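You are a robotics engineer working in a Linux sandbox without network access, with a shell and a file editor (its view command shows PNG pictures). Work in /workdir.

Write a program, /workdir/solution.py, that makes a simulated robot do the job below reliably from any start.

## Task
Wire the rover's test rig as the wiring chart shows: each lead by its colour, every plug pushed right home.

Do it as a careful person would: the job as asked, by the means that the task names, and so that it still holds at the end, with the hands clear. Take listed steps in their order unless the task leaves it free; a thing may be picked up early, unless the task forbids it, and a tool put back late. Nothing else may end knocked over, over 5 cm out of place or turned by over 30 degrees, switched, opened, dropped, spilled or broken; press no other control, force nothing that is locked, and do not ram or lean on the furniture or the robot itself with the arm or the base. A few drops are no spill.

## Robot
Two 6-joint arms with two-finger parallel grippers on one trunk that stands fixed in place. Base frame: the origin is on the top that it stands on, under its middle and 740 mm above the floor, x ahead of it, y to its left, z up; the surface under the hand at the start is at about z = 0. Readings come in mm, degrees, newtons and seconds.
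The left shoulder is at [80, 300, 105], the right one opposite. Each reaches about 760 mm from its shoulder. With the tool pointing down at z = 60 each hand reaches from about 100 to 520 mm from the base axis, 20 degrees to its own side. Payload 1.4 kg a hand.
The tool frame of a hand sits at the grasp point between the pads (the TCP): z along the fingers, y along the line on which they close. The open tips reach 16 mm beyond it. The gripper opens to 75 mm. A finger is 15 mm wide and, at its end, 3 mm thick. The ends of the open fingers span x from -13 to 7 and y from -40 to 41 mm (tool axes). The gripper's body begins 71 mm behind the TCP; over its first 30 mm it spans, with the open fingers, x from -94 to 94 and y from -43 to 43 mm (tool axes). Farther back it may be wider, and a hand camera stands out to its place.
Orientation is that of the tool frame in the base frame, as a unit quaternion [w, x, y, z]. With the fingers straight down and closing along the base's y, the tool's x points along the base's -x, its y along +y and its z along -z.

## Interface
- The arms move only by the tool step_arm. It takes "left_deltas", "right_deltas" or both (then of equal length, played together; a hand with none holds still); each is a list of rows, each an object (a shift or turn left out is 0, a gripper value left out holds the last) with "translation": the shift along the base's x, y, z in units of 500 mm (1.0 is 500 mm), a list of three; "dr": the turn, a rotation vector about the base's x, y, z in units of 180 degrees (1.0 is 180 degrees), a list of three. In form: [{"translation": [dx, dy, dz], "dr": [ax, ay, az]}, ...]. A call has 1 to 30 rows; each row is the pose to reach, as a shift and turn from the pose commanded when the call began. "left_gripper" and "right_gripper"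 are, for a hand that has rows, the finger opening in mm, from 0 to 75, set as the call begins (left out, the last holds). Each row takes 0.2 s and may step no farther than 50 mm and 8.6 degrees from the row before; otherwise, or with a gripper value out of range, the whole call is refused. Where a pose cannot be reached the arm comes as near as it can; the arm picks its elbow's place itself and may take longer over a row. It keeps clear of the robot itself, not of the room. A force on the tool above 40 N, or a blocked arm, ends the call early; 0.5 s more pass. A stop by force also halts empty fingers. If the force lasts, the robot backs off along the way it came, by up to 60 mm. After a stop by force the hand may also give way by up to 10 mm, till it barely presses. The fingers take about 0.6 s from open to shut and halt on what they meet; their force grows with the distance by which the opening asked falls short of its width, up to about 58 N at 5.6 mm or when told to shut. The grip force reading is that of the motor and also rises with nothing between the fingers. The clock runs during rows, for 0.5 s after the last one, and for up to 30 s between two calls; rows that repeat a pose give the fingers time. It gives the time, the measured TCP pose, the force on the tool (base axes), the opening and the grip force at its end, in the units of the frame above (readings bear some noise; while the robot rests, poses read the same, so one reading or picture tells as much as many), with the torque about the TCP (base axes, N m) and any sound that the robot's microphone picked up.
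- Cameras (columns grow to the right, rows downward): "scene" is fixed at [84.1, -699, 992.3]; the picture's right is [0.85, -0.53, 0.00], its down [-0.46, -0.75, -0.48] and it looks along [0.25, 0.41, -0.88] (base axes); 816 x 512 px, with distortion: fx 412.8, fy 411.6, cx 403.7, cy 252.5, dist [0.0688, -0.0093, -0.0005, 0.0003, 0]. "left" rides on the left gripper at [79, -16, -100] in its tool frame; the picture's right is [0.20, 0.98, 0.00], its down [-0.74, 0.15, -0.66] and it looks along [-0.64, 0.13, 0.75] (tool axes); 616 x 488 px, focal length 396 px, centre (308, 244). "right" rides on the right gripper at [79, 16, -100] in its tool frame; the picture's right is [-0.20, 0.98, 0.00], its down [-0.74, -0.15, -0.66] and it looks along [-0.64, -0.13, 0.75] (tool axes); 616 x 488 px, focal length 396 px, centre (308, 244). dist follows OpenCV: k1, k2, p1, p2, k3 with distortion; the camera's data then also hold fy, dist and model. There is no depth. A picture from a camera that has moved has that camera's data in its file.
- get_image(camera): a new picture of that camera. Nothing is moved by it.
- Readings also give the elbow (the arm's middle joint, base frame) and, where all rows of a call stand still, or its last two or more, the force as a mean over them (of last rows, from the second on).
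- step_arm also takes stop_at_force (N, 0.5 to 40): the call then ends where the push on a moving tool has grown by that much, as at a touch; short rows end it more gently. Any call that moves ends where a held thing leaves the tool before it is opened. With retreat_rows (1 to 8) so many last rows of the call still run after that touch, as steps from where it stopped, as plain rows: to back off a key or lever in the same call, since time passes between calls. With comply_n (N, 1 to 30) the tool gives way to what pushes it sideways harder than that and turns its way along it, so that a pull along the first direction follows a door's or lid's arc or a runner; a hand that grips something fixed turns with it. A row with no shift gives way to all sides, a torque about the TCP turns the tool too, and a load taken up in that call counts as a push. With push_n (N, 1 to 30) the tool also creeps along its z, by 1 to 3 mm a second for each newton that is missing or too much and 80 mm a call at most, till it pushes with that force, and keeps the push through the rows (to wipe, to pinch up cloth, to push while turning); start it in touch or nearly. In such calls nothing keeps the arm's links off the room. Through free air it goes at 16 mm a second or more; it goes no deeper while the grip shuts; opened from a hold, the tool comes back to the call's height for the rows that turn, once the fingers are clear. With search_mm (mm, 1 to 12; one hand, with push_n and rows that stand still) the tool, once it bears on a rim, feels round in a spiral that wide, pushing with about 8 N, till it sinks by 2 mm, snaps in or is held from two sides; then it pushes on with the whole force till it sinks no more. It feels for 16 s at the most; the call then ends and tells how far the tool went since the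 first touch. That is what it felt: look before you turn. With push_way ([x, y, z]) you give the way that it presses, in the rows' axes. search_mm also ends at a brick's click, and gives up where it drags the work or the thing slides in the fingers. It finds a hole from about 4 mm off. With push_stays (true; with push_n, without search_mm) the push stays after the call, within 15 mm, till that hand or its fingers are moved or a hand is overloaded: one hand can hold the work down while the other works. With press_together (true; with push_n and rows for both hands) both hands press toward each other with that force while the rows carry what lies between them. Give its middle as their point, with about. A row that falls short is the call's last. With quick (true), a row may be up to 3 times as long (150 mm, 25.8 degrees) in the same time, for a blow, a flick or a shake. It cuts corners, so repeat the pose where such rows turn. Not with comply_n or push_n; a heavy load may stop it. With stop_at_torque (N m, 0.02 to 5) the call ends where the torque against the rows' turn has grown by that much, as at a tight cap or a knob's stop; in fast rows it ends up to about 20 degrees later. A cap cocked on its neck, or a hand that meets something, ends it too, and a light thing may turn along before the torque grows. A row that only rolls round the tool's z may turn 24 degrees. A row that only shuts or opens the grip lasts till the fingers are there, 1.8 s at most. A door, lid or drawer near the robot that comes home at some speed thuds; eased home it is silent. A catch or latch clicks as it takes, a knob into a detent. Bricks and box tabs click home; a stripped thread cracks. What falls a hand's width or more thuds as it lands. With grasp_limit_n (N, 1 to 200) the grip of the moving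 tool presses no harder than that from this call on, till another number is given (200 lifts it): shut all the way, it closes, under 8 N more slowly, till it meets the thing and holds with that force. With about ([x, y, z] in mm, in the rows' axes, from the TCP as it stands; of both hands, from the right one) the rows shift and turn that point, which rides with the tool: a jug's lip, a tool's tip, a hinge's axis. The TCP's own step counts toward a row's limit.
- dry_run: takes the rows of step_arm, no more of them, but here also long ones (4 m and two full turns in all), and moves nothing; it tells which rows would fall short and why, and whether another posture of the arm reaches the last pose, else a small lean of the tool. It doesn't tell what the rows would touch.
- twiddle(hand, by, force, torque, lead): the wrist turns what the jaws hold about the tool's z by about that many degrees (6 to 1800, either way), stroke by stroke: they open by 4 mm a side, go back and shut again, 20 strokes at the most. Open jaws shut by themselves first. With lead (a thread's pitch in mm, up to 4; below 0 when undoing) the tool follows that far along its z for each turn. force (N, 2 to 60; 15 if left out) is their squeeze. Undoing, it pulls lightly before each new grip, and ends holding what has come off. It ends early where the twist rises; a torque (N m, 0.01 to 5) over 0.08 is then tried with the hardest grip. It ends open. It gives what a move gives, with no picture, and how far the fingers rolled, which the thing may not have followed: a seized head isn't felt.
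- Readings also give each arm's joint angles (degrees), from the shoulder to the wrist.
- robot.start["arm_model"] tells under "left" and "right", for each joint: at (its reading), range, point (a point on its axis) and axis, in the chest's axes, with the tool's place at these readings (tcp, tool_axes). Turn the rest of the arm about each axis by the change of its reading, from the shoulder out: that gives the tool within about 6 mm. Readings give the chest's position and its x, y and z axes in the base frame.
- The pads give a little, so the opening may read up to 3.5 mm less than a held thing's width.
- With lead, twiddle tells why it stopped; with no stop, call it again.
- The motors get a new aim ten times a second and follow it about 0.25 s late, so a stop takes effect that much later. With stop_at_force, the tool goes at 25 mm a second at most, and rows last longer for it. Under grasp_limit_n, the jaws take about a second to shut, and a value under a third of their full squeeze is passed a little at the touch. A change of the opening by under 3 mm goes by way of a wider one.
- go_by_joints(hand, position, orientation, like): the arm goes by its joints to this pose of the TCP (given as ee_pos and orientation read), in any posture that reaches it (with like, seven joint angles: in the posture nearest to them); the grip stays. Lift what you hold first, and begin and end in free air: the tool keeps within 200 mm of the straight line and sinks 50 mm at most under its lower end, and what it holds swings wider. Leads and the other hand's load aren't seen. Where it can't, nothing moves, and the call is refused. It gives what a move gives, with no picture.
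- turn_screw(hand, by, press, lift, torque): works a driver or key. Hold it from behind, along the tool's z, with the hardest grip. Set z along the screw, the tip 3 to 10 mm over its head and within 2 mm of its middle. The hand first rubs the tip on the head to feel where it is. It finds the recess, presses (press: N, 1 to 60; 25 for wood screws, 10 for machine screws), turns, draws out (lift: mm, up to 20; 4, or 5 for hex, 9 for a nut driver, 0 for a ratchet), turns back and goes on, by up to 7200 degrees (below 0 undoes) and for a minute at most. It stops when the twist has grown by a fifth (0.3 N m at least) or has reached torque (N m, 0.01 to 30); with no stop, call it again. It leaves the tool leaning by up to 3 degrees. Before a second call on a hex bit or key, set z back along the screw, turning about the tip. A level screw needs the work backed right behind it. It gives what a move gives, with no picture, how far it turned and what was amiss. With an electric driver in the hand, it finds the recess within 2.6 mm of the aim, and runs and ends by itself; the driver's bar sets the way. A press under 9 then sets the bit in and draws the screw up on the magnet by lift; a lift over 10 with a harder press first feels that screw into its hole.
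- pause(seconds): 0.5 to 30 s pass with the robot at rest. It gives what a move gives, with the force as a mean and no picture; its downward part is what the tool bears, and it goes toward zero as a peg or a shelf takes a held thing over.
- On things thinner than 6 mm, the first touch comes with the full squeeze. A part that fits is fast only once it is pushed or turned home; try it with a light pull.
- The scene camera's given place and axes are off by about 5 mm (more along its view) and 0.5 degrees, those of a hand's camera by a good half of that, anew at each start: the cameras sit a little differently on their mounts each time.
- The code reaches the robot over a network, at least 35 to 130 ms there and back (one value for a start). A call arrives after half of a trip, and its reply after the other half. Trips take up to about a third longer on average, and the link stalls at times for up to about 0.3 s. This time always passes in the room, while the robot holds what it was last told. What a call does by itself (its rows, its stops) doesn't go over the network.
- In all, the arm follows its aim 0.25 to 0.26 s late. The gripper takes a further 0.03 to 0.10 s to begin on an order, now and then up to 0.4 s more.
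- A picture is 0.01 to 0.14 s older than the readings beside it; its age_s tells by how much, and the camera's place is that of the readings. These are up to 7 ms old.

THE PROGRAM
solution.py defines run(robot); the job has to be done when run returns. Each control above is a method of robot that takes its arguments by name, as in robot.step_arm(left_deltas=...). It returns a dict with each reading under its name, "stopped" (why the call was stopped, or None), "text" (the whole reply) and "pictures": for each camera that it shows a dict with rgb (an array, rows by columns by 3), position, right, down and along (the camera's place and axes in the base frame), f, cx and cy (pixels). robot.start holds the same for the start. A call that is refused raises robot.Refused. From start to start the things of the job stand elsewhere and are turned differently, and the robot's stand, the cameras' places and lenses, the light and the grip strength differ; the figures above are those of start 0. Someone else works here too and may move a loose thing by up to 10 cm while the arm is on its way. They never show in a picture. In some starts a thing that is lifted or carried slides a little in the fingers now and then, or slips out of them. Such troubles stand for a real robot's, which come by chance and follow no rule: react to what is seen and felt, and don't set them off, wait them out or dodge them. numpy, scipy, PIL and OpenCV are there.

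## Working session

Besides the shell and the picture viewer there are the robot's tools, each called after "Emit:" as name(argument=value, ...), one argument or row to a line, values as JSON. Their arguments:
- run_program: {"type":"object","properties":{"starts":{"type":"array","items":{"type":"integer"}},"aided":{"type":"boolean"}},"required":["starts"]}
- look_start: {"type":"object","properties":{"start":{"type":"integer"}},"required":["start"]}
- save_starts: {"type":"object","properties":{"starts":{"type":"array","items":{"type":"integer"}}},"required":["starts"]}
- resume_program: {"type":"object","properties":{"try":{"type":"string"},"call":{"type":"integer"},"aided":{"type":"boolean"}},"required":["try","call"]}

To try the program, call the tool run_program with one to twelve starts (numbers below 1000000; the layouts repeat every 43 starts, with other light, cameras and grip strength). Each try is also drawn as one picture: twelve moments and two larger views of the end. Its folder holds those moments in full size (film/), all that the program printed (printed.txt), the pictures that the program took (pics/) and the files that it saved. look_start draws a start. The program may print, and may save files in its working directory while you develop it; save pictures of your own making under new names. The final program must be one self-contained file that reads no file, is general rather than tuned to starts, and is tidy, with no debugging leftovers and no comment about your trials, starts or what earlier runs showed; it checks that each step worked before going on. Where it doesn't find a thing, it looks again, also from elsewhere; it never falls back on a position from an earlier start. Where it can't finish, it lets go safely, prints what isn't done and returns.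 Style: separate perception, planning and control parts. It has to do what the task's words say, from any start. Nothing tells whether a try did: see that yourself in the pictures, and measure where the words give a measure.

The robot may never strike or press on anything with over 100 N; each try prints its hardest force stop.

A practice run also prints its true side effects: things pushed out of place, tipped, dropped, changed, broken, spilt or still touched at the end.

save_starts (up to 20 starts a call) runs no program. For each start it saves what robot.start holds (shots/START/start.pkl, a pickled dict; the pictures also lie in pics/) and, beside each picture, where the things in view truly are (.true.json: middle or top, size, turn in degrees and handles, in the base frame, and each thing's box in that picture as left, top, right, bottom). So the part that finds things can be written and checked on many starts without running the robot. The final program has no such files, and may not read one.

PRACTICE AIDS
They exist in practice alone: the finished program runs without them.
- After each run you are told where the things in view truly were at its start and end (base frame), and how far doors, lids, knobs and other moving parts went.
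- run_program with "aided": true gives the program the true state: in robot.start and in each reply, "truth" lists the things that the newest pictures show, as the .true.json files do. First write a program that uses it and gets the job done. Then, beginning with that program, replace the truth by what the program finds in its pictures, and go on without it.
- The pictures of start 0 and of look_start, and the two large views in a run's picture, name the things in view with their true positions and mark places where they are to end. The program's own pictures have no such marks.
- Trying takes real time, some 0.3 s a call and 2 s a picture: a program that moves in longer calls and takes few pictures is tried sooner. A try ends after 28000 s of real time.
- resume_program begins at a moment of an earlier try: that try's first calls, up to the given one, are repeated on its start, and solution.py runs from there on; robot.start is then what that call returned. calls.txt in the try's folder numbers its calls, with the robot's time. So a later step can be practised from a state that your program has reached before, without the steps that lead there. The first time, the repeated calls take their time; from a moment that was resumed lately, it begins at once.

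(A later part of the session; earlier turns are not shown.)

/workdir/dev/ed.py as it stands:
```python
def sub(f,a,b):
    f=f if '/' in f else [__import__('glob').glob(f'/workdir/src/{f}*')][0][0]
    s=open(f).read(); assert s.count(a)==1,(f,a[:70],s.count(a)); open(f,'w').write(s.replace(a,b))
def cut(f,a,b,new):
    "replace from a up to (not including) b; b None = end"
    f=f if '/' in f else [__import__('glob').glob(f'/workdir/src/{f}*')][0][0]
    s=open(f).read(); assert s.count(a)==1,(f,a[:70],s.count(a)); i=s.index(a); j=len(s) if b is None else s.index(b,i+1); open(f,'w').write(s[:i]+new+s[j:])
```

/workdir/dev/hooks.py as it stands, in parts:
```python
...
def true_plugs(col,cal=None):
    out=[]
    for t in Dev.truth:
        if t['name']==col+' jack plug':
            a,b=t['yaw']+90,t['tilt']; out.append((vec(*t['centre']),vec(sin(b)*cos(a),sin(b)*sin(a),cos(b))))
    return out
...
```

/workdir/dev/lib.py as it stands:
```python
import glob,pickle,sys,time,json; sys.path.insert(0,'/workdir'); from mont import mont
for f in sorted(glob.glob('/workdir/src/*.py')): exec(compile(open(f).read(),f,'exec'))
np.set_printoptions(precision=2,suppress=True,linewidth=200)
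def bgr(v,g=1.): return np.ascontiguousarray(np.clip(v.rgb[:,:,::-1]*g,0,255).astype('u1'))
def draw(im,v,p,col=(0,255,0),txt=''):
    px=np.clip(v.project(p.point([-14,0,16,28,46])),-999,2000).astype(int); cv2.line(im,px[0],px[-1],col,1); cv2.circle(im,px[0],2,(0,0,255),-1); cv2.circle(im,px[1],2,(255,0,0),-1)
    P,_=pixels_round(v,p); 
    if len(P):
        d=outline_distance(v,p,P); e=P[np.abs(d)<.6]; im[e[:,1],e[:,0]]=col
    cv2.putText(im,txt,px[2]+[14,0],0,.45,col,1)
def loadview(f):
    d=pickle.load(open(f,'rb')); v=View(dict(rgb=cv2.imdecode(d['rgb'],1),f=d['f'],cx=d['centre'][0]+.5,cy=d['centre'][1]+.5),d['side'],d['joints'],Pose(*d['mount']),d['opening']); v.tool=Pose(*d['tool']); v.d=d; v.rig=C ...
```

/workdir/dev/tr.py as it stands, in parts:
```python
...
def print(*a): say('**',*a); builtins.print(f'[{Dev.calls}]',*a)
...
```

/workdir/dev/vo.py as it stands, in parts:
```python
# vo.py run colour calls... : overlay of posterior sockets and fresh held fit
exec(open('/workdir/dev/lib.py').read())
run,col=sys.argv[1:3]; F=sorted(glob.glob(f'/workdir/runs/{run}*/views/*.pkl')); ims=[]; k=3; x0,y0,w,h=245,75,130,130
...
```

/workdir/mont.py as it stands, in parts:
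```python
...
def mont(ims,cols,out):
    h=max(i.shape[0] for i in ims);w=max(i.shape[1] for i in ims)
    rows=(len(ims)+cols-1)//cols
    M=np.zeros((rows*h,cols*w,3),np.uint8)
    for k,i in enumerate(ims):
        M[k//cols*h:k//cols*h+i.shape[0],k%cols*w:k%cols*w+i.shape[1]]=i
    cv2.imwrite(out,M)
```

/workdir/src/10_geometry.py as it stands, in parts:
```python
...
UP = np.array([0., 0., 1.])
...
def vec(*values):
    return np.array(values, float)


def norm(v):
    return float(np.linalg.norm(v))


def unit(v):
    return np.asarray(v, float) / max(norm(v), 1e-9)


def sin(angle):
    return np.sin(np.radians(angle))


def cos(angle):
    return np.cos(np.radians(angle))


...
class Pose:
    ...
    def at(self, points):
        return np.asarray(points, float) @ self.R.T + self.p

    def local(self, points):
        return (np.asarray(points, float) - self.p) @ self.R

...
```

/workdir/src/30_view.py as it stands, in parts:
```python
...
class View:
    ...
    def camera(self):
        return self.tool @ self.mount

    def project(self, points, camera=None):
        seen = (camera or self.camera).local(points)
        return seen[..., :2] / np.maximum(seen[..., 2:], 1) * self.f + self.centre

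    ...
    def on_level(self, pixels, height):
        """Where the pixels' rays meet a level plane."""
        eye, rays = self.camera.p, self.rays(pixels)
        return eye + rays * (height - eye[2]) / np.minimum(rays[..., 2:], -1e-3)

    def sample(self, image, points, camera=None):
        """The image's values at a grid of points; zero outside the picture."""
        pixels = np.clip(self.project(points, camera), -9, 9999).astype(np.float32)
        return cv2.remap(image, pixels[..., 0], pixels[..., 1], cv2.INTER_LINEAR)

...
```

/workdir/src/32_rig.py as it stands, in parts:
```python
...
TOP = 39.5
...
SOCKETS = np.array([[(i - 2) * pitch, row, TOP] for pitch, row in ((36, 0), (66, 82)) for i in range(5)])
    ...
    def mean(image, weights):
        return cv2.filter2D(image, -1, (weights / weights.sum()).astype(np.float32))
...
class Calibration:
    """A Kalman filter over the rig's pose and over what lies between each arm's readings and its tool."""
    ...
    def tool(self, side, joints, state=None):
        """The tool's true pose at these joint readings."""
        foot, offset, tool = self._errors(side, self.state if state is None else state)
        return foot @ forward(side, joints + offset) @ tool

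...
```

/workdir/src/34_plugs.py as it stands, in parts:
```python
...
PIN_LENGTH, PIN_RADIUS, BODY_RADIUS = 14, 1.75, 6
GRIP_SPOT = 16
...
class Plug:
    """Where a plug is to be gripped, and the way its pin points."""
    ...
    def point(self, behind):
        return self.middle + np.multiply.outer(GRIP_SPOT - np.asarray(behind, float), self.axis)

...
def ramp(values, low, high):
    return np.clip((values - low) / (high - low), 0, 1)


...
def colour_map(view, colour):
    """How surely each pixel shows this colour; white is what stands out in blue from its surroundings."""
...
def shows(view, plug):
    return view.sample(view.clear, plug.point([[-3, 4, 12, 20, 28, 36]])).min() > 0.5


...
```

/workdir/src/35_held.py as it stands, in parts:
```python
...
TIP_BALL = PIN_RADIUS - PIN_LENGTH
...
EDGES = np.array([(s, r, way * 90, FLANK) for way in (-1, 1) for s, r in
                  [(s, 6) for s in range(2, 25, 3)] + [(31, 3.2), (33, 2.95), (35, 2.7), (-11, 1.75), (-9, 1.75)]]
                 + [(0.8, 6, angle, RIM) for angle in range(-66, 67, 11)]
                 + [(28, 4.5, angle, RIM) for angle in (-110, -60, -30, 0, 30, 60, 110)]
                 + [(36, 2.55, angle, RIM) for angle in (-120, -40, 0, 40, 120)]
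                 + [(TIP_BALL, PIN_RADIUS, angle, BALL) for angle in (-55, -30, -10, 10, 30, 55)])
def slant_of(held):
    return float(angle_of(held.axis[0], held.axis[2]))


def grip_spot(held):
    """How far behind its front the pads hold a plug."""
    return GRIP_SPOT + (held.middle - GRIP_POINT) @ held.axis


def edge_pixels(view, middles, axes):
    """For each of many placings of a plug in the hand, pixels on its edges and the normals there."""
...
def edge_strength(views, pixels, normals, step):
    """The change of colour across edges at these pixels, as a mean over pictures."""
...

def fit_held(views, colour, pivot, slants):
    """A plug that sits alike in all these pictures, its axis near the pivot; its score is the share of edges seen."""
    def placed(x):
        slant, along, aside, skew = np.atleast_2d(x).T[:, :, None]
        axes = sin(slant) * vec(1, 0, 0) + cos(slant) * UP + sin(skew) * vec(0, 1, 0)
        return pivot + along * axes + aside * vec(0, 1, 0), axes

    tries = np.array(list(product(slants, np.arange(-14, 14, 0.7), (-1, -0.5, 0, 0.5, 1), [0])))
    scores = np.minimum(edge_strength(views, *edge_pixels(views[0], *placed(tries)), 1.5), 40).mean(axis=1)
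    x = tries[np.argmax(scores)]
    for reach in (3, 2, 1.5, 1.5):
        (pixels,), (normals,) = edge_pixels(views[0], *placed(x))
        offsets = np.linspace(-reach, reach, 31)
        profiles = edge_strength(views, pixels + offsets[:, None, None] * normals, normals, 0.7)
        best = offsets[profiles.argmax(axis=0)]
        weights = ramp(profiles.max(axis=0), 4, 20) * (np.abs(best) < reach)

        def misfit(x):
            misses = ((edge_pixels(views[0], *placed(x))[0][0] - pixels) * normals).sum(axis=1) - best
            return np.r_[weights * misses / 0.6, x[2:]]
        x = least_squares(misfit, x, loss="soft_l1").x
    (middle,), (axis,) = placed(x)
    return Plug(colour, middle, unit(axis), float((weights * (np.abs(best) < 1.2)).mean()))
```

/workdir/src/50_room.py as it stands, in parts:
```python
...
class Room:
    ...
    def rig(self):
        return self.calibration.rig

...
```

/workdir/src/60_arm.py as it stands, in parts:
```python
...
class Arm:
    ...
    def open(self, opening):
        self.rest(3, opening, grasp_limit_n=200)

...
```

View /workdir/v/m.png

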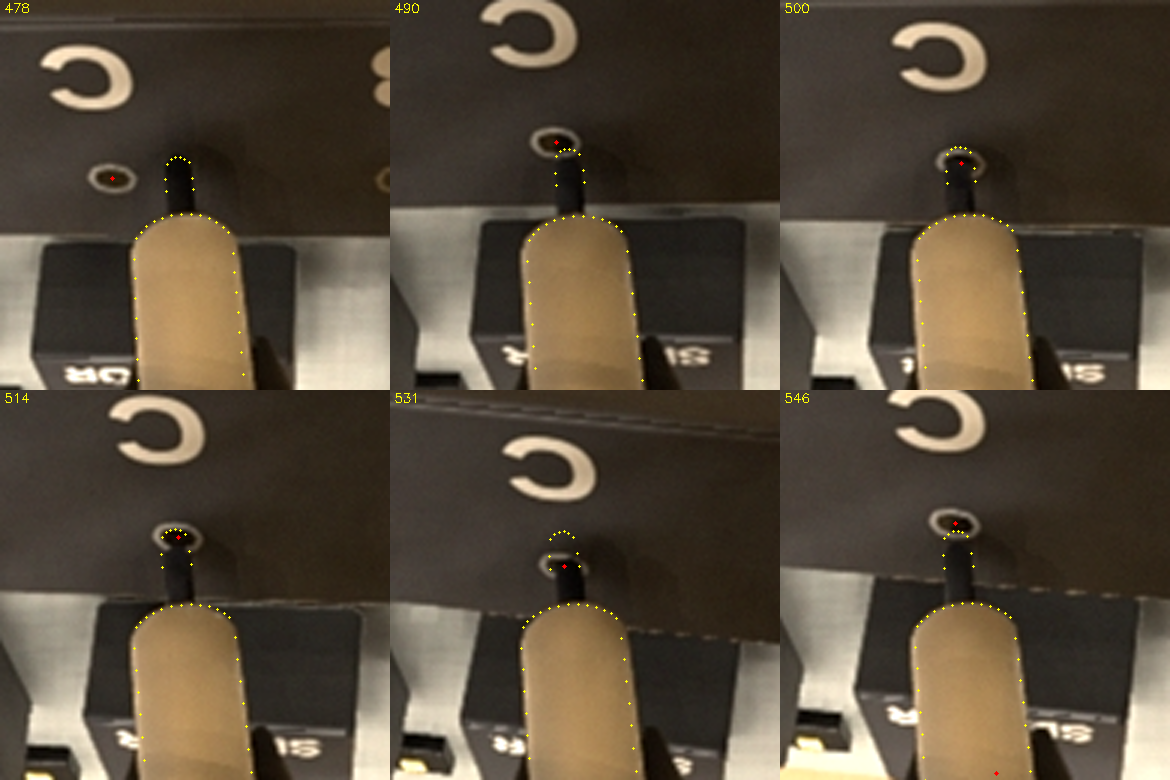

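```bash
cd /workdir && python3 - <<'E'
exec(open('dev/ed.py').read())
cut('35','def fit_held(',None,'''def fit_held(views, colour, pivot, doubt, slants=range(-24, 57, 4)):
    """A plug that sits alike in all these pictures, its axis within about `doubt` of the pivot.

    Its score is the share of its edges that are seen.
    """
    sight = unit((pivot - views[0].mount.p) * vec(1, 0, 1))

    def placed(x):
        slant, along, aside, skew, away = np.atleast_2d(x).T[:, :, None]
        axes = sin(slant) * vec(1, 0, 0) + cos(slant) * UP + sin(skew) * vec(0, 1, 0)
        return pivot + along * axes + aside * vec(0, 1, 0) + away * doubt * sight, axes

    tries = np.array(list(product(slants, np.arange(-14, 14, 0.7), (-0.8, 0, 0.8), [0], (-1.5, 0, 1.5))))
    scores = np.minimum(edge_strength(views, *edge_pixels(views[0], *placed(tries)), 1.5), 40).mean(axis=1)
    x = tries[np.argmax(scores)]
    for reach in (3, 2, 1.5, 1.5):
        (pixels,), (normals,) = edge_pixels(views[0], *placed(x))
        offsets = np.linspace(-reach, reach, 31)
        profiles = edge_strength(views, pixels + offsets[:, None, None] * normals, normals, 0.7)
        best = offsets[profiles.argmax(axis=0)]
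        weights = ramp(profiles.max(axis=0), 4, 20) * (np.abs(best) < reach)

        def misfit(x):
            misses = ((edge_pixels(views[0], *placed(x))[0][0] - pixels) * normals).sum(axis=1) - best
            return np.r_[weights * misses / 0.6, x[2:]]
        x = least_squares(misfit, x, loss="soft_l1").x
    (middle,), (axis,) = placed(x)
    return Plug(colour, middle, unit(axis), float((weights * (np.abs(best) < 1.2)).mean()))


''')
E
cat > dev/h3.py <<'E'
exec(open('/workdir/dev/lib.py').read())
F=sorted(glob.glob(f'/workdir/runs/040*/views/*.pkl')); N=[int(f[-8:-4]) for f in F]
G=[('green',89,91,107),('green',204,206,220),('green',276,278,289),('white',385,387,398),('white',448,450,478),('white',605,607,639),('yellow',755,757,770),('yellow',852,854,864),('yellow',930,932,944),('yellow',1002,1004,1014),('red',1069,1071,1084),('red',1140,1142,1155),('blue',1232,1234,1245),('blue',1292,1294,1307)]
px=lambda H:H.point(0)[0]+(10.5-H.point(0)[2])*H.axis[0]/H.axis[2]
for col,*ns in G:
    V=[loadview(F[N.index(n)]) for n in ns]; out=''
    for vs in ([V[0]],[V[1]],[V[2]],V):
        H=fit_held(vs,col,vec(5.5,0,10.5),3); out+=' a%.1f x%.1f s%.0f %.2f |'%(slant_of(H),px(H),grip_spot(H),H.score)
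    v=V[2]; cal=Calibration(); cal.state=loadview(F[N.index(ns[2])+1]).d['state']; v.tool=cal.tool(v.side,v.joints); b=H.point(TIP_BALL); L=v.on_level(v.project(b,v.mount),TOP+PIN_RADIUS)
    H2=fit_held(V,col,H.middle+v.tool.local(L)-b,.3,[slant_of(H)]); a=v.tool.R@H2.axis; a=cal.rig.R.T@a
    T=[t for t in v.d['truth'] if t['name']==col+' jack plug' and norm(vec(*t['centre'])-v.tool.p)<45]
    print(ns[0],col[0],out,'ballz %.1f -> a%.1f x%.1f'%(v.tool.at(b)[2]-TOP-PIN_RADIUS,slant_of(H2),px(H2)),'lean',np.degrees(a[:2]).round(0),'true',T and T[0]['tilt'])
E
python3 dev/h3.py
```

```text
89 g  a14.4 x11.3 s15 0.77 | a14.7 x10.3 s16 0.76 | a14.9 x10.7 s15 0.58 | a14.5 x11.0 s15 0.78 | ballz 1.5 -> a15.2 x9.7 lean [3. 4.] true 4
204 g  a19.4 x7.8 s17 0.59 | a18.7 x8.5 s16 0.80 | a18.3 x9.2 s16 0.67 | a18.5 x8.9 s16 0.82 | ballz 0.7 -> a18.9 x8.2 lean [2. 1.] true 2
276 g  a17.6 x8.6 s15 0.83 | a23.6 x3.7 s19 0.71 | a46.8 x15.3 s23 0.54 | a18.2 x10.6 s13 0.78 | ballz 3.0 -> a18.4 x7.6 lean [1. 2.] true 1
385 w  a11.2 x6.2 s15 0.81 | a11.6 x6.3 s15 0.80 | a10.6 x7.6 s14 0.77 | a10.7 x7.5 s14 0.91 | ballz 2.7 -> a11.9 x5.6 lean [ 1. -0.] true 2
448 w  a19.6 x11.7 s15 0.81 | a19.8 x11.8 s15 0.76 | a18.3 x14.6 s12 0.68 | a18.8 x13.2 s13 0.91 | ballz 1.6 -> a19.7 x11.6 lean [ 8. 10.] true 12
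605 w  a18.4 x13.0 s15 0.92 | a18.1 x13.1 s15 0.89 | a17.7 x13.0 s15 0.85 | a18.1 x13.2 s15 0.93 | ballz 1.6 -> a19.3 x11.3 lean [15. 13.] true 20
755 y  a8.1 x11.1 s10 0.91 | a11.9 x12.3 s10 0.49 | a8.1 x11.5 s10 0.80 | a8.0 x11.7 s10 0.95 | ballz 2.8 -> a9.1 x10.2 lean [1. 2.] true 1
852 y  a17.1 x11.0 s14 0.90 | a17.0 x11.7 s14 0.87 | a17.0 x11.4 s14 0.74 | a16.8 x11.9 s14 0.91 | ballz 3.2 -> a18.6 x9.3 lean [3. 2.] true 3
930 y  a23.4 x11.4 s13 0.93 | a23.4 x12.7 s13 0.86 | a22.1 x14.7 s11 0.52 | a23.0 x12.9 s12 0.86 | ballz 1.2 -> a23.9 x11.6 lean [3. 3.] true 3
1002 y  a19.5 x8.6 s10 0.82 | a21.6 x6.7 s12 0.50 | a-12.2 x13.5 s-5 0.54 | a20.2 x7.8 s11 0.82 | ballz 0.8 -> a20.7 x7.1 lean [1. 1.] true 1
1069 r  a13.7 x10.3 s11 0.90 | a13.9 x10.0 s11 0.84 | a13.3 x11.4 s10 0.79 | a13.5 x10.6 s10 0.91 | ballz 2.0 -> a14.6 x9.2 lean [2. 2.] true 2
1140 r  a13.4 x6.7 s15 0.86 | a14.2 x5.6 s17 0.74 | a14.2 x6.1 s16 0.60 | a13.4 x6.7 s16 0.82 | ballz 1.3 -> a13.9 x5.7 lean [ 2. -0.] true 2
1232 b  a-0.5 x8.6 s7 0.84 | a0.3 x9.3 s6 0.69 | a44.5 x9.2 s23 0.41 | a-0.0 x9.1 s6 0.82 | ballz 4.9 -> a1.0 x7.3 lean [ 0. -1.] true 1
1292 b  a9.2 x8.0 s11 0.84 | a10.0 x6.0 s13 0.76 | a9.1 x8.3 s10 0.57 | a9.1 x8.0 s11 0.85 | ballz 2.5 -> a10.1 x6.4 lean [ 2. -2.] true 3
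```

```bash
cd /workdir && python3 - <<'E'
import glob,pickle,numpy as np
last=None
for f in sorted(glob.glob('runs/040*/views/*.pkl')):
    d=pickle.load(open(f,'rb')); T=[t for t in d['truth'] if t['name']=='test rig']
    if T:
        k=(T[0]['centre'][:2],T[0]['yaw'])
        if k!=last: print(d['call'],k,end=' ; ')
        last=k
E
python3 - <<'E'
import cv2,glob,sys
sys.argv=['','040','4','.5']
exec(open('/workdir/dev/lib.py').read())
ims=[]
for n in (309,311,700,706,715,1034,1326,1328):
    f=glob.glob(f'/workdir/runs/040*/views/{n:04d}.pkl')
    if f: v=loadview(f[0]); im=cv2.resize(bgr(v,1.2),None,fx=.55,fy=.55,interpolation=cv2.INTER_AREA); cv2.putText(im,str(n),(4,12),0,.42,(0,255,255),1); ims.append(im); print(n,[(t['name'][:6],t['centre']) for t in v.d['truth'] if 'white jack' in t['name']],v.tool.p)
mont(ims,4,'/workdir/v/m.png')
E
```

```text
4 ([339.0, -196.0], -96.0) ; 385 ([339.0, -195.0], -96.0) ; 700 ([327.0, -178.0], -98.0) ; 889 ([322.0, -180.0], -96.0) ; 309 [('white ', [314.0, 36.0, 6.0]), ('white ', [601.0, 142.0, 6.0])] [573.74 161.67  65.2 ]
311 [('white ', [314.0, 36.0, 6.0]), ('white ', [601.0, 142.0, 6.0])] [593.62 134.33  30.46]
700 [('white ', [339.0, -246.0, 54.0]), ('white ', [295.0, -182.0, 42.0])] [ 292.34 -434.17  127.85]
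706 [('white ', [339.0, -246.0, 54.0]), ('white ', [295.0, -182.0, 42.0])] [ 351.48 -261.2   109.08]
715 [('white ', [339.0, -246.0, 54.0]), ('white ', [295.0, -182.0, 42.0])] [ 348.66 -260.45  106.01]
1034 [('white ', [337.0, -248.0, 54.0]), ('white ', [298.0, -170.0, 32.0])] [ 471.54 -496.34   76.85]
1326 [('white ', [337.0, -248.0, 54.0]), ('white ', [297.0, -171.0, 31.0])] [ 186.17 -122.66  128.34]
1328 [('white ', [337.0, -248.0, 54.0]), ('white ', [297.0, -171.0, 31.0])] [ 334.94 -249.09  110.54]
```

View /workdir/v/m.png

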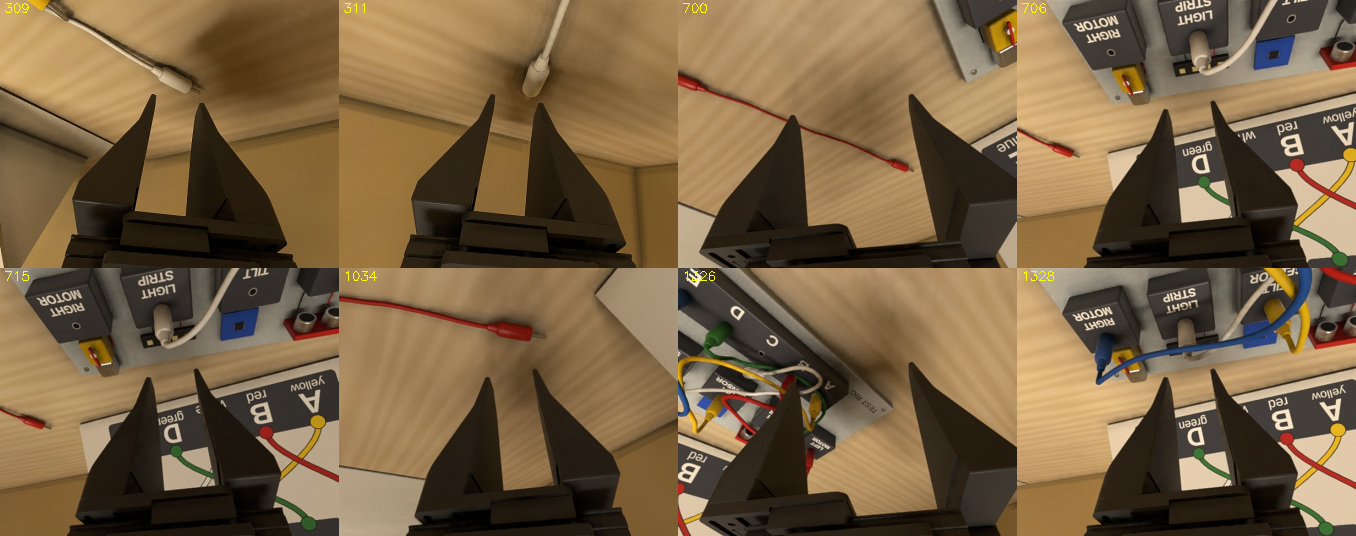

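```bash
cd /workdir && python3 - <<'E'
exec(open('dev/ed.py').read())
# ---- standing plugs
s=open('src/35_held.py').read()
s+='''def fit_standing(view, colour, hole):
    """A plug that stands in a hole, at the height where its rims show best; its score is the share of edges seen."""
    places = np.array(list(product((-0.5, 0, 0.5), np.arange(-2, 9, 0.25))))
    middles = hole + np.outer(places[:, 0], view.tool.R[:, 1]) + np.outer(places[:, 1] + GRIP_SPOT, UP)
    pixels, normals = edge_pixels(view, view.tool.local(middles), np.tile(-view.tool.R[2], (len(places), 1)))
    clear = cv2.remap(view.clear, pixels.astype(np.float32), None, cv2.INTER_LINEAR)
    seen = (ramp(edge_strength([view], pixels, normals, 0.8), 5, 40) * clear)[:, EDGES[:, 0] > 0]
    best = np.argmax(seen.mean(axis=1) + seen[:, EDGES[EDGES[:, 0] > 0, 0] < 1].mean(axis=1))
    return Plug(colour, middles[best], -UP, float(seen[best].mean()))


'''
open('src/35_held.py','w').write(s)
E
cat > dev/s1.py <<'E'
exec(open('/workdir/dev/lib.py').read())
F=sorted(glob.glob(f'/workdir/runs/040*/views/*.pkl')); N=[int(f[-8:-4]) for f in F]
S={3:('green',234,0),6:('green',304,0),8:('white',700,3),0:('yellow',966,1),7:('yellow',1030,0),5:('red',1104,0),1:('red',1173,4),9:('blue',1261,0),4:('blue',1322,0)}
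R={}
for i,n in enumerate(N[:-1]):
    if not 230<n<1500: continue
    v=loadview(F[i]); st=pickle.load(open(F[i+1],'rb'))['state']
    if np.allclose(st,v.d['state']): continue
    cal=Calibration(); cal.state=st; v.tool=cal.tool(v.side,v.joints)
    for k,(c,t0,g) in S.items():
        h=cal.rig.at(SOCKETS[k])
        if n>t0 and not(k==8 and n>1335) and shows(v,Plug(c,h+UP*16,-UP)) and norm(h-v.camera.p)<300:
            p=fit_standing(v,c,h); col=v.sample(colour_map(v,c),p.point([[4,8,12,16,20]])+5*unit((v.camera.p-h)*[1,1,0])).mean()
            R.setdefault(k,[]).append('%.1f/%.2f/%.1f'%(p.point(0)[2]-TOP,p.score,col))
for k,r in R.items(): print(k,S[k][0],'true',S[k][2],' '.join(r[:14]))
E
python3 dev/s1.py
```

```text
3 green true 0 0.5/0.41/1.0 -0.2/0.56/1.0 0.0/0.61/1.0 0.0/0.32/1.0 -0.5/0.35/1.0 -0.2/0.33/1.0 -0.2/0.35/1.0 0.0/0.38/1.0 -0.2/0.35/1.0 -0.2/0.39/1.0 0.0/0.45/1.0 -0.2/0.52/1.0 -0.0/0.32/1.0 -0.2/0.34/1.0
6 green true 0 -0.2/0.55/1.0 -0.5/0.41/1.0 -0.5/0.37/1.0 -0.5/0.39/1.0 -0.5/0.38/1.0 -0.6/0.44/1.0 -0.5/0.44/1.0 -0.5/0.45/1.0 -0.5/0.45/1.0 0.2/0.56/1.0 -2.0/0.57/1.0 8.5/0.19/0.6 -0.5/0.23/0.6 -2.0/0.59/1.0
8 white true 3 4.2/0.40/0.0 2.5/0.65/0.0 2.3/0.64/0.0 2.5/0.60/0.0 2.2/0.62/0.0 2.5/0.61/0.0 2.5/0.62/0.0 2.5/0.64/0.0 2.2/0.56/0.1 2.5/0.62/0.0 2.2/0.68/0.1 2.5/0.59/0.0 2.8/0.60/0.0
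0 yellow true 1 0.5/0.55/0.8 0.8/0.57/0.8 -2.0/0.35/0.7 0.7/0.46/0.6 0.8/0.45/0.8 1.5/0.70/0.8 1.0/0.62/0.8 1.2/0.70/0.8
7 yellow true 0 0.2/0.54/1.0 0.2/0.84/0.7 3.0/0.56/0.8 -0.3/0.71/0.8 0.2/0.61/1.0
5 red true 0 0.0/0.58/1.0 -0.2/0.51/1.0 -0.5/0.32/1.0 0.0/0.61/1.0
9 blue true 0 -0.2/0.66/1.0 0.2/0.49/1.0
1 red true 4 -0.5/0.51/0.0
```

```bash
cd /workdir; ls; wc -l src/*.py dev/*.py; cat mk.sh; cat src/00*.py src/10_geometry.py src/20_kinematics.py
```

```text
__pycache__
dev
lay.py
m.py
mk.sh
mont.py
pics
runs
shots
solution.py
src
start0
v
z.py
   125 src/10_geometry.py
    74 src/20_kinematics.py
    97 src/30_view.py
   182 src/32_rig.py
   189 src/34_plugs.py
    99 src/35_held.py
    45 src/36_chart.py
   117 src/50_room.py
   265 src/52_planner.py
   182 src/60_arm.py
   181 src/70_scout.py
   159 src/72_hands.py
   145 src/74_insert.py
   168 src/80_job.py
    63 dev/arm0.py
    20 dev/b1.py
    22 dev/b2.py
    45 dev/base.py
    18 dev/c1.py
    15 dev/c2.py
    49 dev/cal1.py
    30 dev/cal2.py
    22 dev/db.py
    23 dev/e1.py
    15 dev/e10.py
    23 dev/e11.py
    15 dev/e12.py
     5 dev/e13.py
     9 dev/e14.py
     9 dev/e15.py
    11 dev/e16.py
    32 dev/e17.py
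     8 dev/e18.py
    29 dev/e19.py
    12 dev/e2.py
    14 dev/e3.py
    18 dev/e4.py
    17 dev/e5.py
    11 dev/e6.py
    12 dev/e7.py
    13 dev/e8.py
    15 dev/e9.py
     7 dev/ed.py
    25 dev/f1.py
    27 dev/f2.py
    27 dev/f3.py
    22 dev/f4.py
    16 dev/f5.py
    14 dev/h1.py
    13 dev/h2.py
    12 dev/h3.py
    69 dev/hooks.py
     6 dev/k1.py
    20 dev/kin.py
    25 dev/kp.py
    12 dev/lib.py
    16 dev/p1.py
    18 dev/pl.py
    17 dev/rect.py
    15 dev/s1.py
    18 dev/side.py
    11 dev/t1.py
     9 dev/t2.py
     9 dev/t3.py
    32 dev/t4.py
    34 dev/t5.py
    44 dev/t6.py
    13 dev/t7.py
    41 dev/tr.py
     7 dev/u1.py
    18 dev/u2.py
    18 dev/u3.py
    20 dev/u4.py
     8 dev/u5.py
    20 dev/u6.py
    22 dev/u7.py
    26 dev/u8.py
    63 dev/vis0.py
    12 dev/vo.py
     9 dev/vw.py
     6 dev/vz.py
    46 dev/x0.py
    47 dev/x1.py
  3497 total
#!/bin/bash
# mk.sh dev files... : development build; no arguments: the clean program
cd /workdir; if [ $# -gt 0 ]; then cat src/*.py dev/hooks.py "$@" > solution.py; else cat src/*.py > solution.py; fi; python3 -m py_compile solution.py
"""Wire the rover's test rig as its chart shows.

The arm nearest the rig picks a plug up where it lies, swivels it in a light grip against
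the rig's edge until it points along the fingers, aims it with the hand camera and pushes it
home. The other arm only brings leads within reach. The soft arms are calibrated on the
rig's sockets and labels as the work goes on.

Lengths are in mm, angles in degrees, forces in N.
"""
from dataclasses import dataclass
from itertools import product

import cv2
import numpy as np
from scipy.optimize import least_squares
from scipy.spatial.transform import Rotation

# ======================================================================================
# Geometry
# ======================================================================================

UP = np.array([0., 0., 1.])
ORIGIN = np.zeros(3)
FINGERS_DOWN = np.diag([-1., 1., -1.])


def vec(*values):
    return np.array(values, float)


def norm(v):
    return float(np.linalg.norm(v))


def unit(v):
    return np.asarray(v, float) / max(norm(v), 1e-9)


def sin(angle):
    return np.sin(np.radians(angle))


def cos(angle):
    return np.cos(np.radians(angle))


def angle_of(y, x):
    return np.degrees(np.arctan2(y, x))


def wrap(angle):
    return (angle + 180) % 360 - 180


def heading(v):
    return float(angle_of(v[1], v[0]))


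def level(yaw):
    """The level unit vector with this heading."""
    return vec(cos(yaw), sin(yaw), 0)


def rot_x(angle):
    c, s = cos(angle), sin(angle)
    return np.array([[1, 0, 0], [0, c, -s], [0, s, c]])


def rot_y(angle):
    c, s = cos(angle), sin(angle)
    return np.array([[c, 0, s], [0, 1, 0], [-s, 0, c]])


def rot_z(angle):
    c, s = cos(angle), sin(angle)
    return np.array([[c, -s, 0], [s, c, 0], [0, 0, 1]])


def rot(turn):
    """The matrix of a rotation vector."""
    return cv2.Rodrigues(np.radians(np.asarray(turn, float)))[0]


def turn_of(matrix):
    """The rotation vector of a matrix."""
    return Rotation.from_matrix(matrix).as_rotvec(degrees=True)


def hand_axes(yaw, tilt):
    """Tool axes with the camera facing along yaw and the fingers tilted ahead from straight down."""
    return rot_z(yaw) @ rot_y(-tilt) @ FINGERS_DOWN


@dataclass
class Pose:
    """A frame: its origin and its axes as columns."""
    p: np.ndarray
    R: np.ndarray

    @classmethod
    def placing(cls, point, place, axes):
        """The pose with these axes that has its own `point` at `place`."""
        return cls(np.asarray(place, float) - axes @ point, axes)

    def __matmul__(self, other):
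        return Pose(self.at(other.p), self.R @ other.R)

    def at(self, points):
        return np.asarray(points, float) @ self.R.T + self.p

    def local(self, points):
        return (np.asarray(points, float) - self.p) @ self.R

    def inverse(self):
        return Pose(self.local(ORIGIN), self.R.T)

    def shifted(self, shift):
        return Pose(self.p + shift, self.R)

    def towards(self, other, share, about=ORIGIN):
        """A pose on the way to another, on which the point `about` goes straight."""
        axes = rot(turn_of(other.R @ self.R.T) * share) @ self.R
        return Pose.placing(about, self.at(about) * (1 - share) + other.at(about) * share, axes)


# ======================================================================================
# The robot's build
# ======================================================================================

SIDES = ("left", "right")
MIRROR = {"left": -1, "right": 1}
FOOT = {"left": vec(60, 300, 0), "right": vec(60, -300, 0)}
SHOULDER = vec(20, 0, 105)
UPPER_ARM = vec(0, 0, 264)
FOREARM = vec(245, 0, 60)
WRIST_DROP = 74
WRIST_TO_TCP = vec(44, 0, 166.3)
JOINT_MIN = vec(-148, -88, 2, -88, 2, -118)
JOINT_MAX = vec(173, 118, 175, 88, 178, 118)
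STIFFNESS = vec(80, 80, 80, 10, 10, 10)          # N m per radian
FINGER_APEX = vec(5, 1.2, 15.3)                  # as the camera sees it; y from the pad's face
FINGER_HULL = np.array([[6, 0, 16], [6, 3, 16], [-8, 0, 16], [-8, 3, 16], [6, 8, -16], [6, 23, -50],
                        [6, 0, -72], [6, 24, -72], [-60, 0, -40], [-60, 18, -40]], float)


def skeleton(side, q):
    """Shoulder, elbow, forearm's end and wrist, and the tool's pose, at these joint angles."""
    m = MIRROR[side]
    turret = rot_z(m * q[0])
    shoulder = FOOT[side] + turret @ SHOULDER
    elbow = shoulder + turret @ rot_y(q[1]) @ UPPER_ARM
    knuckle = elbow + turret @ rot_y(q[1] + q[2] - 90) @ FOREARM
    hang = turret @ rot_y(q[1] + q[2] + q[3] - 180)
    wrist = knuckle - WRIST_DROP * hang[:, 2]
    axes = hang @ rot_x(m * (90 - q[4])) @ rot_z(-m * q[5]) @ FINGERS_DOWN
    return np.array([shoulder, elbow, knuckle, wrist]), Pose(wrist + axes @ WRIST_TO_TCP, axes)


def forward(side, q):
    return skeleton(side, q)[1]


def inverse(side, pose):
    """The elbow-up joint angles for a tool pose, whatever their limits; None if it is too far."""
    m = MIRROR[side]
    wrist = pose.at(-WRIST_TO_TCP) - FOOT[side]
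    azimuth = heading(wrist)
    axes = rot_z(-azimuth) @ pose.R
    lean = np.degrees(np.arcsin(np.clip(axes[1, 2], -1, 1)))
    pitch = angle_of(-axes[0, 2], -axes[2, 2])
    roll = heading((rot_x(-lean) @ rot_y(-pitch) @ axes @ FINGERS_DOWN)[:, 0])
    out = norm(wrist[:2]) + WRIST_DROP * sin(pitch) - SHOULDER[0]
    up = wrist[2] + WRIST_DROP * cos(pitch) - SHOULDER[2]
    span, upper, fore = np.hypot(out, up), norm(UPPER_ARM), norm(FOREARM)
    if not 20 < span < upper + fore:
        return None
    line = angle_of(out, up)
    shoulder = line - np.degrees(np.arccos((upper ** 2 + span ** 2 - fore ** 2) / (2 * upper * span)))
    slope = line + np.degrees(np.arccos((fore ** 2 + span ** 2 - upper ** 2) / (2 * fore * span)))
    elbow = slope - angle_of(FOREARM[0], FOREARM[2]) + 90 - shoulder
    return vec(m * azimuth, shoulder, elbow, pitch - shoulder - elbow + 180, 90 - m * lean, -m * roll)


def jacobian(side, q, point):
    """How a point of the tool moves with each joint, in mm per degree."""
    here = forward(side, q).at(point)
    return np.array([(forward(side, q + step).at(point) - here) / 0.01 for step in np.eye(6) * 0.01]).T


def tool_reading(reply, side):
    w, x, y, z = reply[side + "_orientation"]
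    return Pose(vec(*reply[side + "_ee_pos"]), Rotation.from_quat([x, y, z, w]).as_matrix())


def camera_reading(picture):
    axes = np.array([picture["right"], picture["down"], picture["along"]], float).T
    return Pose(vec(*picture["position"]), Rotation.from_matrix(axes).as_matrix())

cat: 'src/00*.py': No such file or directory
```

```bash
cd /workdir; cat src/60_arm.py src/74_insert.py
```

```text
# ======================================================================================
# Control: the arms
# ======================================================================================

class Setback(Exception):
    """A step that did not work out; the job looks again and tries anew."""


class GiveUp(Exception):
    """Something without which the job cannot go on."""


class Link:
    """The robot, with its latest readings and the sounds heard so far."""

    def __init__(self, robot):
        self.robot = robot
        self.reply = robot.start
        self.sounds = []

    def call(self, control, **arguments):
        try:
            self.reply = getattr(self.robot, control)(**arguments)
        except self.robot.Refused as refusal:
            raise Setback(f"a call was refused: {refusal}") from refusal
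        self.sounds += [line for line in self.reply["text"].splitlines() if "heard" in line]
        return self.reply

    def count(self, sound):
        return sum(line.count(sound) for line in self.sounds)


class Arm:
    """Moves one arm through true poses, leading each joint by the lag that its friction causes."""

    LAG = vec(0.4, 0.9, 0.95, 1.0, 0.9, 0.75)
    ROW_SHIFT, ROW_TURN, ROWS = 40, 7.5, 30

    def __init__(self, link, side, calibration):
        self.link, self.side, self.calibration = link, side, calibration
        start = link.robot.start
        self.given_mount = tool_reading(start, side).inverse() @ camera_reading(start["pictures"][side])
        self.mount = self.given_mount
        self.command = None
        self.yield_here()

    @property
    def joints(self):
        return inverse(self.side, tool_reading(self.link.reply, self.side))

    @property
    def pose(self):
        return self.calibration.tool(self.side, self.joints)

    @property
    def opening(self):
        return self.link.reply[self.side + "_gripper_width"]

    @property
    def squeeze(self):
        return self.link.reply[self.side + "_finger_force"]

    def joints_for(self, pose):
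        q = self.calibration.joints(self.side, pose)
        if q is None:
            raise Setback("a pose is out of reach")
        return q

    def look(self):
        picture = self.link.robot.get_image(camera=self.side)["pictures"][self.side]
        joints = inverse(self.side, camera_reading(picture) @ self.given_mount.inverse())
        view = View(picture, self.side, joints, self.mount, self.opening)
        view.tool = self.calibration.tool(self.side, joints)
        return view

    def yield_here(self):
        """Make the pose that the arm is in the commanded one."""
        reply, self.command = self.link.reply, self.joints
        self.link.call("go_by_joints", hand=self.side, position=list(reply[self.side + "_ee_pos"]),
                       orientation=list(reply[self.side + "_orientation"]))

    def play(self, commands, opening=None, **options):
        """Send joint commands, a row for each at the least."""
        rows = []
        commands = [np.clip(command, JOINT_MIN + 1, JOINT_MAX - 1) for command in commands]
        for start, end in zip([self.command] + commands, commands):
            rows += self._rows_between(start, end)
        for first in range(0, len(rows), self.ROWS):
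            batch = rows[first:first + self.ROWS]
            arguments = {self.side + "_deltas": self._deltas(batch), **options}
            if opening is not None:
                arguments[self.side + "_gripper"] = opening
            reply = self.link.call("step_arm", **arguments)
            self.command = batch[-1]
            if reply["stopped"] or "out of reach" in reply["text"]:
                self.yield_here()
                raise Setback(f"the {self.side} arm was stopped: {reply['stopped'] or 'out of reach'}")

    def rest(self, rows=2, opening=None, **options):
        self.play([self.command] * rows, opening, **options)

    def follow(self, targets, load=0., **options):
        """Go through joint readings, with a `load` added to the commands."""
        q = self.joints
        lead = np.clip(self.command - q, -self.LAG, self.LAG)
        commands = []
        for target in targets:
            moved = np.abs(target - q) > 0.08
            lead = np.where(moved, self.LAG * np.sign(target - q), lead)
            q = np.where(moved, target, q)
            commands.append(target + lead + load)
        self.play(commands + commands[-1:] * 2, **options)

    def line(self, goal, about=ORIGIN, step=25, **options):
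        """Go straight, by `step` a row."""
        start = self.pose
        count = 1 + int(max(norm(goal.at(about) - start.at(about)) / step, norm(turn_of(goal.R @ start.R.T)) / 6))
        self.follow([self.joints_for(start.towards(goal, (i + 1) / count, about)) for i in range(count)], **options)

    def settle(self, goal, about=ORIGIN, within=1.2):
        """Take out what the last move fell short by."""
        target = self.joints_for(goal)
        for _ in range(3):
            if norm(self.pose.at(about) - goal.at(about)) < within:
                return
            miss = target - self.joints
            taut = (self.command - self.joints) * np.sign(miss) > 0.5 * self.LAG
            command = np.where(taut, self.command + miss, target + 0.8 * self.LAG * np.sign(miss))
            self.play([np.where(np.abs(miss) < 0.1, self.command, command)] * 2)

    def loading(self, point, force):
        """The command beyond the joints' readings that presses a point of the tool on with this force."""
        torque = np.degrees(jacobian(self.side, self.joints, point)).T @ force / 1000
        return np.degrees(torque / STIFFNESS)

    def press(self, point, way, sound):
        """Push a point of the tool along a way, harder and harder; tell whether the sound came."""
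        start, heard = self.pose, self.link.count(sound)
        for force in (2, 5, 8, 11, 14, 17, 20):
            gone = (self.pose.p - start.p) @ way
            self.follow([self.joints_for(start.shifted(way * (gone + 2.5)))], load=self.loading(point, way * force))
            if self.link.count(sound) > heard:
                break
        self.play([self.joints] * 2)
        return self.link.count(sound) > heard

    def open(self, opening):
        self.rest(3, opening, grasp_limit_n=200)

    def grip_firmly(self):
        self.rest(4, 0, grasp_limit_n=200)

    def grip_lightly(self):
        """Ease a firm grip, so that a plug can swivel between the pads."""
        for _ in range(4):
            self.rest(3, grasp_limit_n=1)
            if self.squeeze < 7.5:
                return
            self.grip_firmly()
        raise Setback("the grip would not ease")

    @property
    def holds_plug(self):
        return 9 < self.opening < 12.8

    def _rows_between(self, start, end):
        count = 1
        while True:
            joints = [start + (end - start) * i / count for i in range(count + 1)]
            poses = [forward(self.side, q) for q in joints]
            worst = max(max(norm(b.p - a.p) / self.ROW_SHIFT, norm(turn_of(b.R @ a.R.T)) / self.ROW_TURN)
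                        for a, b in zip(poses, poses[1:]))
            if worst <= 1:
                return joints[1:]
            count = int(count * worst) + 1

    def _deltas(self, rows):
        start = forward(self.side, self.command)
        return [{"translation": list((pose.p - start.p) / 500), "dr": list(turn_of(pose.R @ start.R.T) / 180)}
                for pose in (forward(self.side, q) for q in rows)]


class Insertion:
    """Puts the held plug into a socket.

    The joints stop a little at random, but the readings tell where. So the tip is set over the hole by
    repeated run-ups of two joints and let down by the shoulder alone. Each miss is measured in a picture.
    """

    TURRET, SHOULDER, WRIST = 0, 1, 3
    TRIES = 12

    def __init__(self, handler, arm, colour, socket):
        self.handler, self.scout, self.planner = handler, handler.scout, handler.planner
        self.arm, self.colour, self.socket = arm, colour, socket
        self.pivot, self.views, self.held = PIVOT, [], None
        self.lags = [arm.LAG]

    @property
    def hole(self):
        return self.scout.room.rig.at(SOCKETS[self.socket])

    @property
    def ball(self):
        """The middle of the pin's round tip, in the tool frame."""
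        return self.held.point(TIP_BALL)

    def look(self):
        """Take a picture and fit the held plug to it, and to the earlier ones unless it has slid since."""
        view = self.arm.look()
        registered = self.scout.register(view)
        fresh = fit_held([view], self.colour, self.pivot, range(-24, 57, 4))
        pooled = fit_held(self.views[-4:] + [view], self.colour, self.pivot, range(-24, 57, 4)) if self.views else fresh
        if edge_match(view, pooled) < 0.85 * edge_match(view, fresh) and fresh.score > 0.6:
            self.views, pooled = [], fresh
        self.views.append(view)
        self.held = pooled
        return view, registered

    def plug_sits_well(self):
        """Whether the camera makes the held plug out, at a slant and a depth in the fingers that will do."""
        self.look()
        return (self.held.score > 0.5 and WORK_SLANTS[0] < slant_of(self.held) < WORK_SLANTS[1]
                and 5 < grip_spot(self.held) < 26)

    def run(self):
        axes = self.planner.upright(self.arm.side, self.arm.mount, self.held, self.socket)
        if axes is None:
            raise Setback(f"socket {SOCKET_NAMES[self.socket]} is out of reach")
        self.handler.tow(self.arm, self.colour, Pose.placing(self.held.tip, self.hole + UP * 28, axes))
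        self.look()
        aside = axes[:, 1] * 6
        hover = Pose.placing(self.held.tip, self.hole + UP * 9 + aside, axes)
        self.arm.line(hover, self.held.tip, 8)
        self.arm.settle(hover, self.held.tip, 2)
        tip = self.ball
        goal = self._read(tip) + self.hole + aside + UP * PIN_RADIUS - self.arm.pose.at(tip)
        for attempt in range(self.TRIES):
            aimed = self._aim(tip, goal, 0.3 if attempt else 1.5)
            if self._lower(tip, goal[2] - (2.5 if attempt else 12)) and attempt:
                return self._push_home()
            landed = self._measure_landing()
            if landed is None:
                return self._push_home()
            goal = self._landing(aimed, tip, self._read(tip)[2]) + self.hole + UP * PIN_RADIUS - landed
            self._rise(tip, goal[2] + 3.5)
        raise Setback(f"the {self.colour} plug would not go into socket {SOCKET_NAMES[self.socket]}")

    def _read(self, point):
        """Where the readings put a point of the tool."""
        return forward(self.arm.side, self.arm.joints).at(point)

    def _landing(self, q, tip, height):
        """Where, by the readings, the shoulder alone brings the tip down to a height."""
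        spot, way = forward(self.arm.side, q).at(tip), jacobian(self.arm.side, q, tip)[:, self.SHOULDER]
        return spot + way * (height - spot[2]) / way[2]

    def _aim(self, tip, goal, within):
        """Run up with the turret and the wrist till the tip would land on the goal; give the joints' readings."""
        arm, steering = self.arm, [self.TURRET, self.SHOULDER, self.WRIST]
        for run_up in range(14):
            q = arm.joints
            slope = jacobian(arm.side, q, tip)[:, steering]
            turns = np.zeros(6)
            turns[steering] = np.linalg.solve(slope, goal - self._landing(q, tip, goal[2]))
            off = np.zeros(6)
            off[steering] = np.abs(turns[steering]) * np.linalg.norm(slope[:2], axis=0)
            moving = (off > within * (1 + run_up / 12)) | (run_up == 0)
            moving &= np.isin(range(6), (self.TURRET, self.WRIST))
            if not moving.any():
                break
            lag, still = np.nanmean(self.lags[-12:] + [arm.LAG], axis=0), (arm.command + q) / 2
            back = np.minimum(turns, 0) - 0.5
            arm.play([np.where(moving, q + step, still)
                      for step in (back - lag, back - lag, back + lag, *[turns + lag] * 3)])
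            self.lags.append(np.where(moving, arm.command - arm.joints, np.nan))
        return arm.joints

    def _lower(self, tip, floor):
        """Let the tip down till it bears on something; tell whether it got below the floor instead."""
        arm, shoulder = self.arm, np.eye(6)[self.SHOULDER]
        command = (arm.command + arm.joints) / 2
        command[self.SHOULDER] = arm.joints[self.SHOULDER] + arm.LAG[self.SHOULDER]
        free_lag = arm.LAG[self.SHOULDER] + 0.3
        while True:
            height = self._read(tip)[2]
            command = command + 0.45 * shoulder
            arm.play([command - 0.22 * shoulder, command])
            lag = (command - arm.joints)[self.SHOULDER]
            if self._read(tip)[2] < floor:
                return True
            if height - self._read(tip)[2] > 1.6:
                free_lag = lag
            elif lag > min(free_lag + 0.8, 2.6):
                return False

    def _measure_landing(self):
        """Where the tip rests on the rig's top, which also tells the plug's distance; None if it is in the hole."""
        view, registered = self.look()
        if not registered or self.held.score < 0.5:
            raise Setback(f"the {self.colour} plug and its socket could not be made out")
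        sunk = self.hole - view.tool.at(self.ball)
        if sunk[2] > 5 and norm(sunk[:2]) < 4:
            return None
        landed = view.on_level(view.project(self.ball, view.mount), TOP + PIN_RADIUS)
        self.pivot = self.held.middle + view.tool.local(landed) - self.ball
        self.held = fit_held(self.views[-5:], self.colour, self.pivot, [slant_of(self.held)])
        return landed

    def _rise(self, tip, height):
        """Take the load off the tip and lift it by the shoulder."""
        arm = self.arm
        command = arm.joints
        rate = jacobian(arm.side, command, tip)[2, self.SHOULDER]
        command[self.SHOULDER] -= arm.LAG[self.SHOULDER]
        for _ in range(5):
            short = height - self._read(tip)[2]
            if short < 1:
                return
            command[self.SHOULDER] += short / rate
            arm.play([command.copy()] * 2)

    def _push_home(self):
        if not self.arm.press(self.ball, -UP, "snap"):
            raise Setback(f"the {self.colour} plug did not snap home")
```

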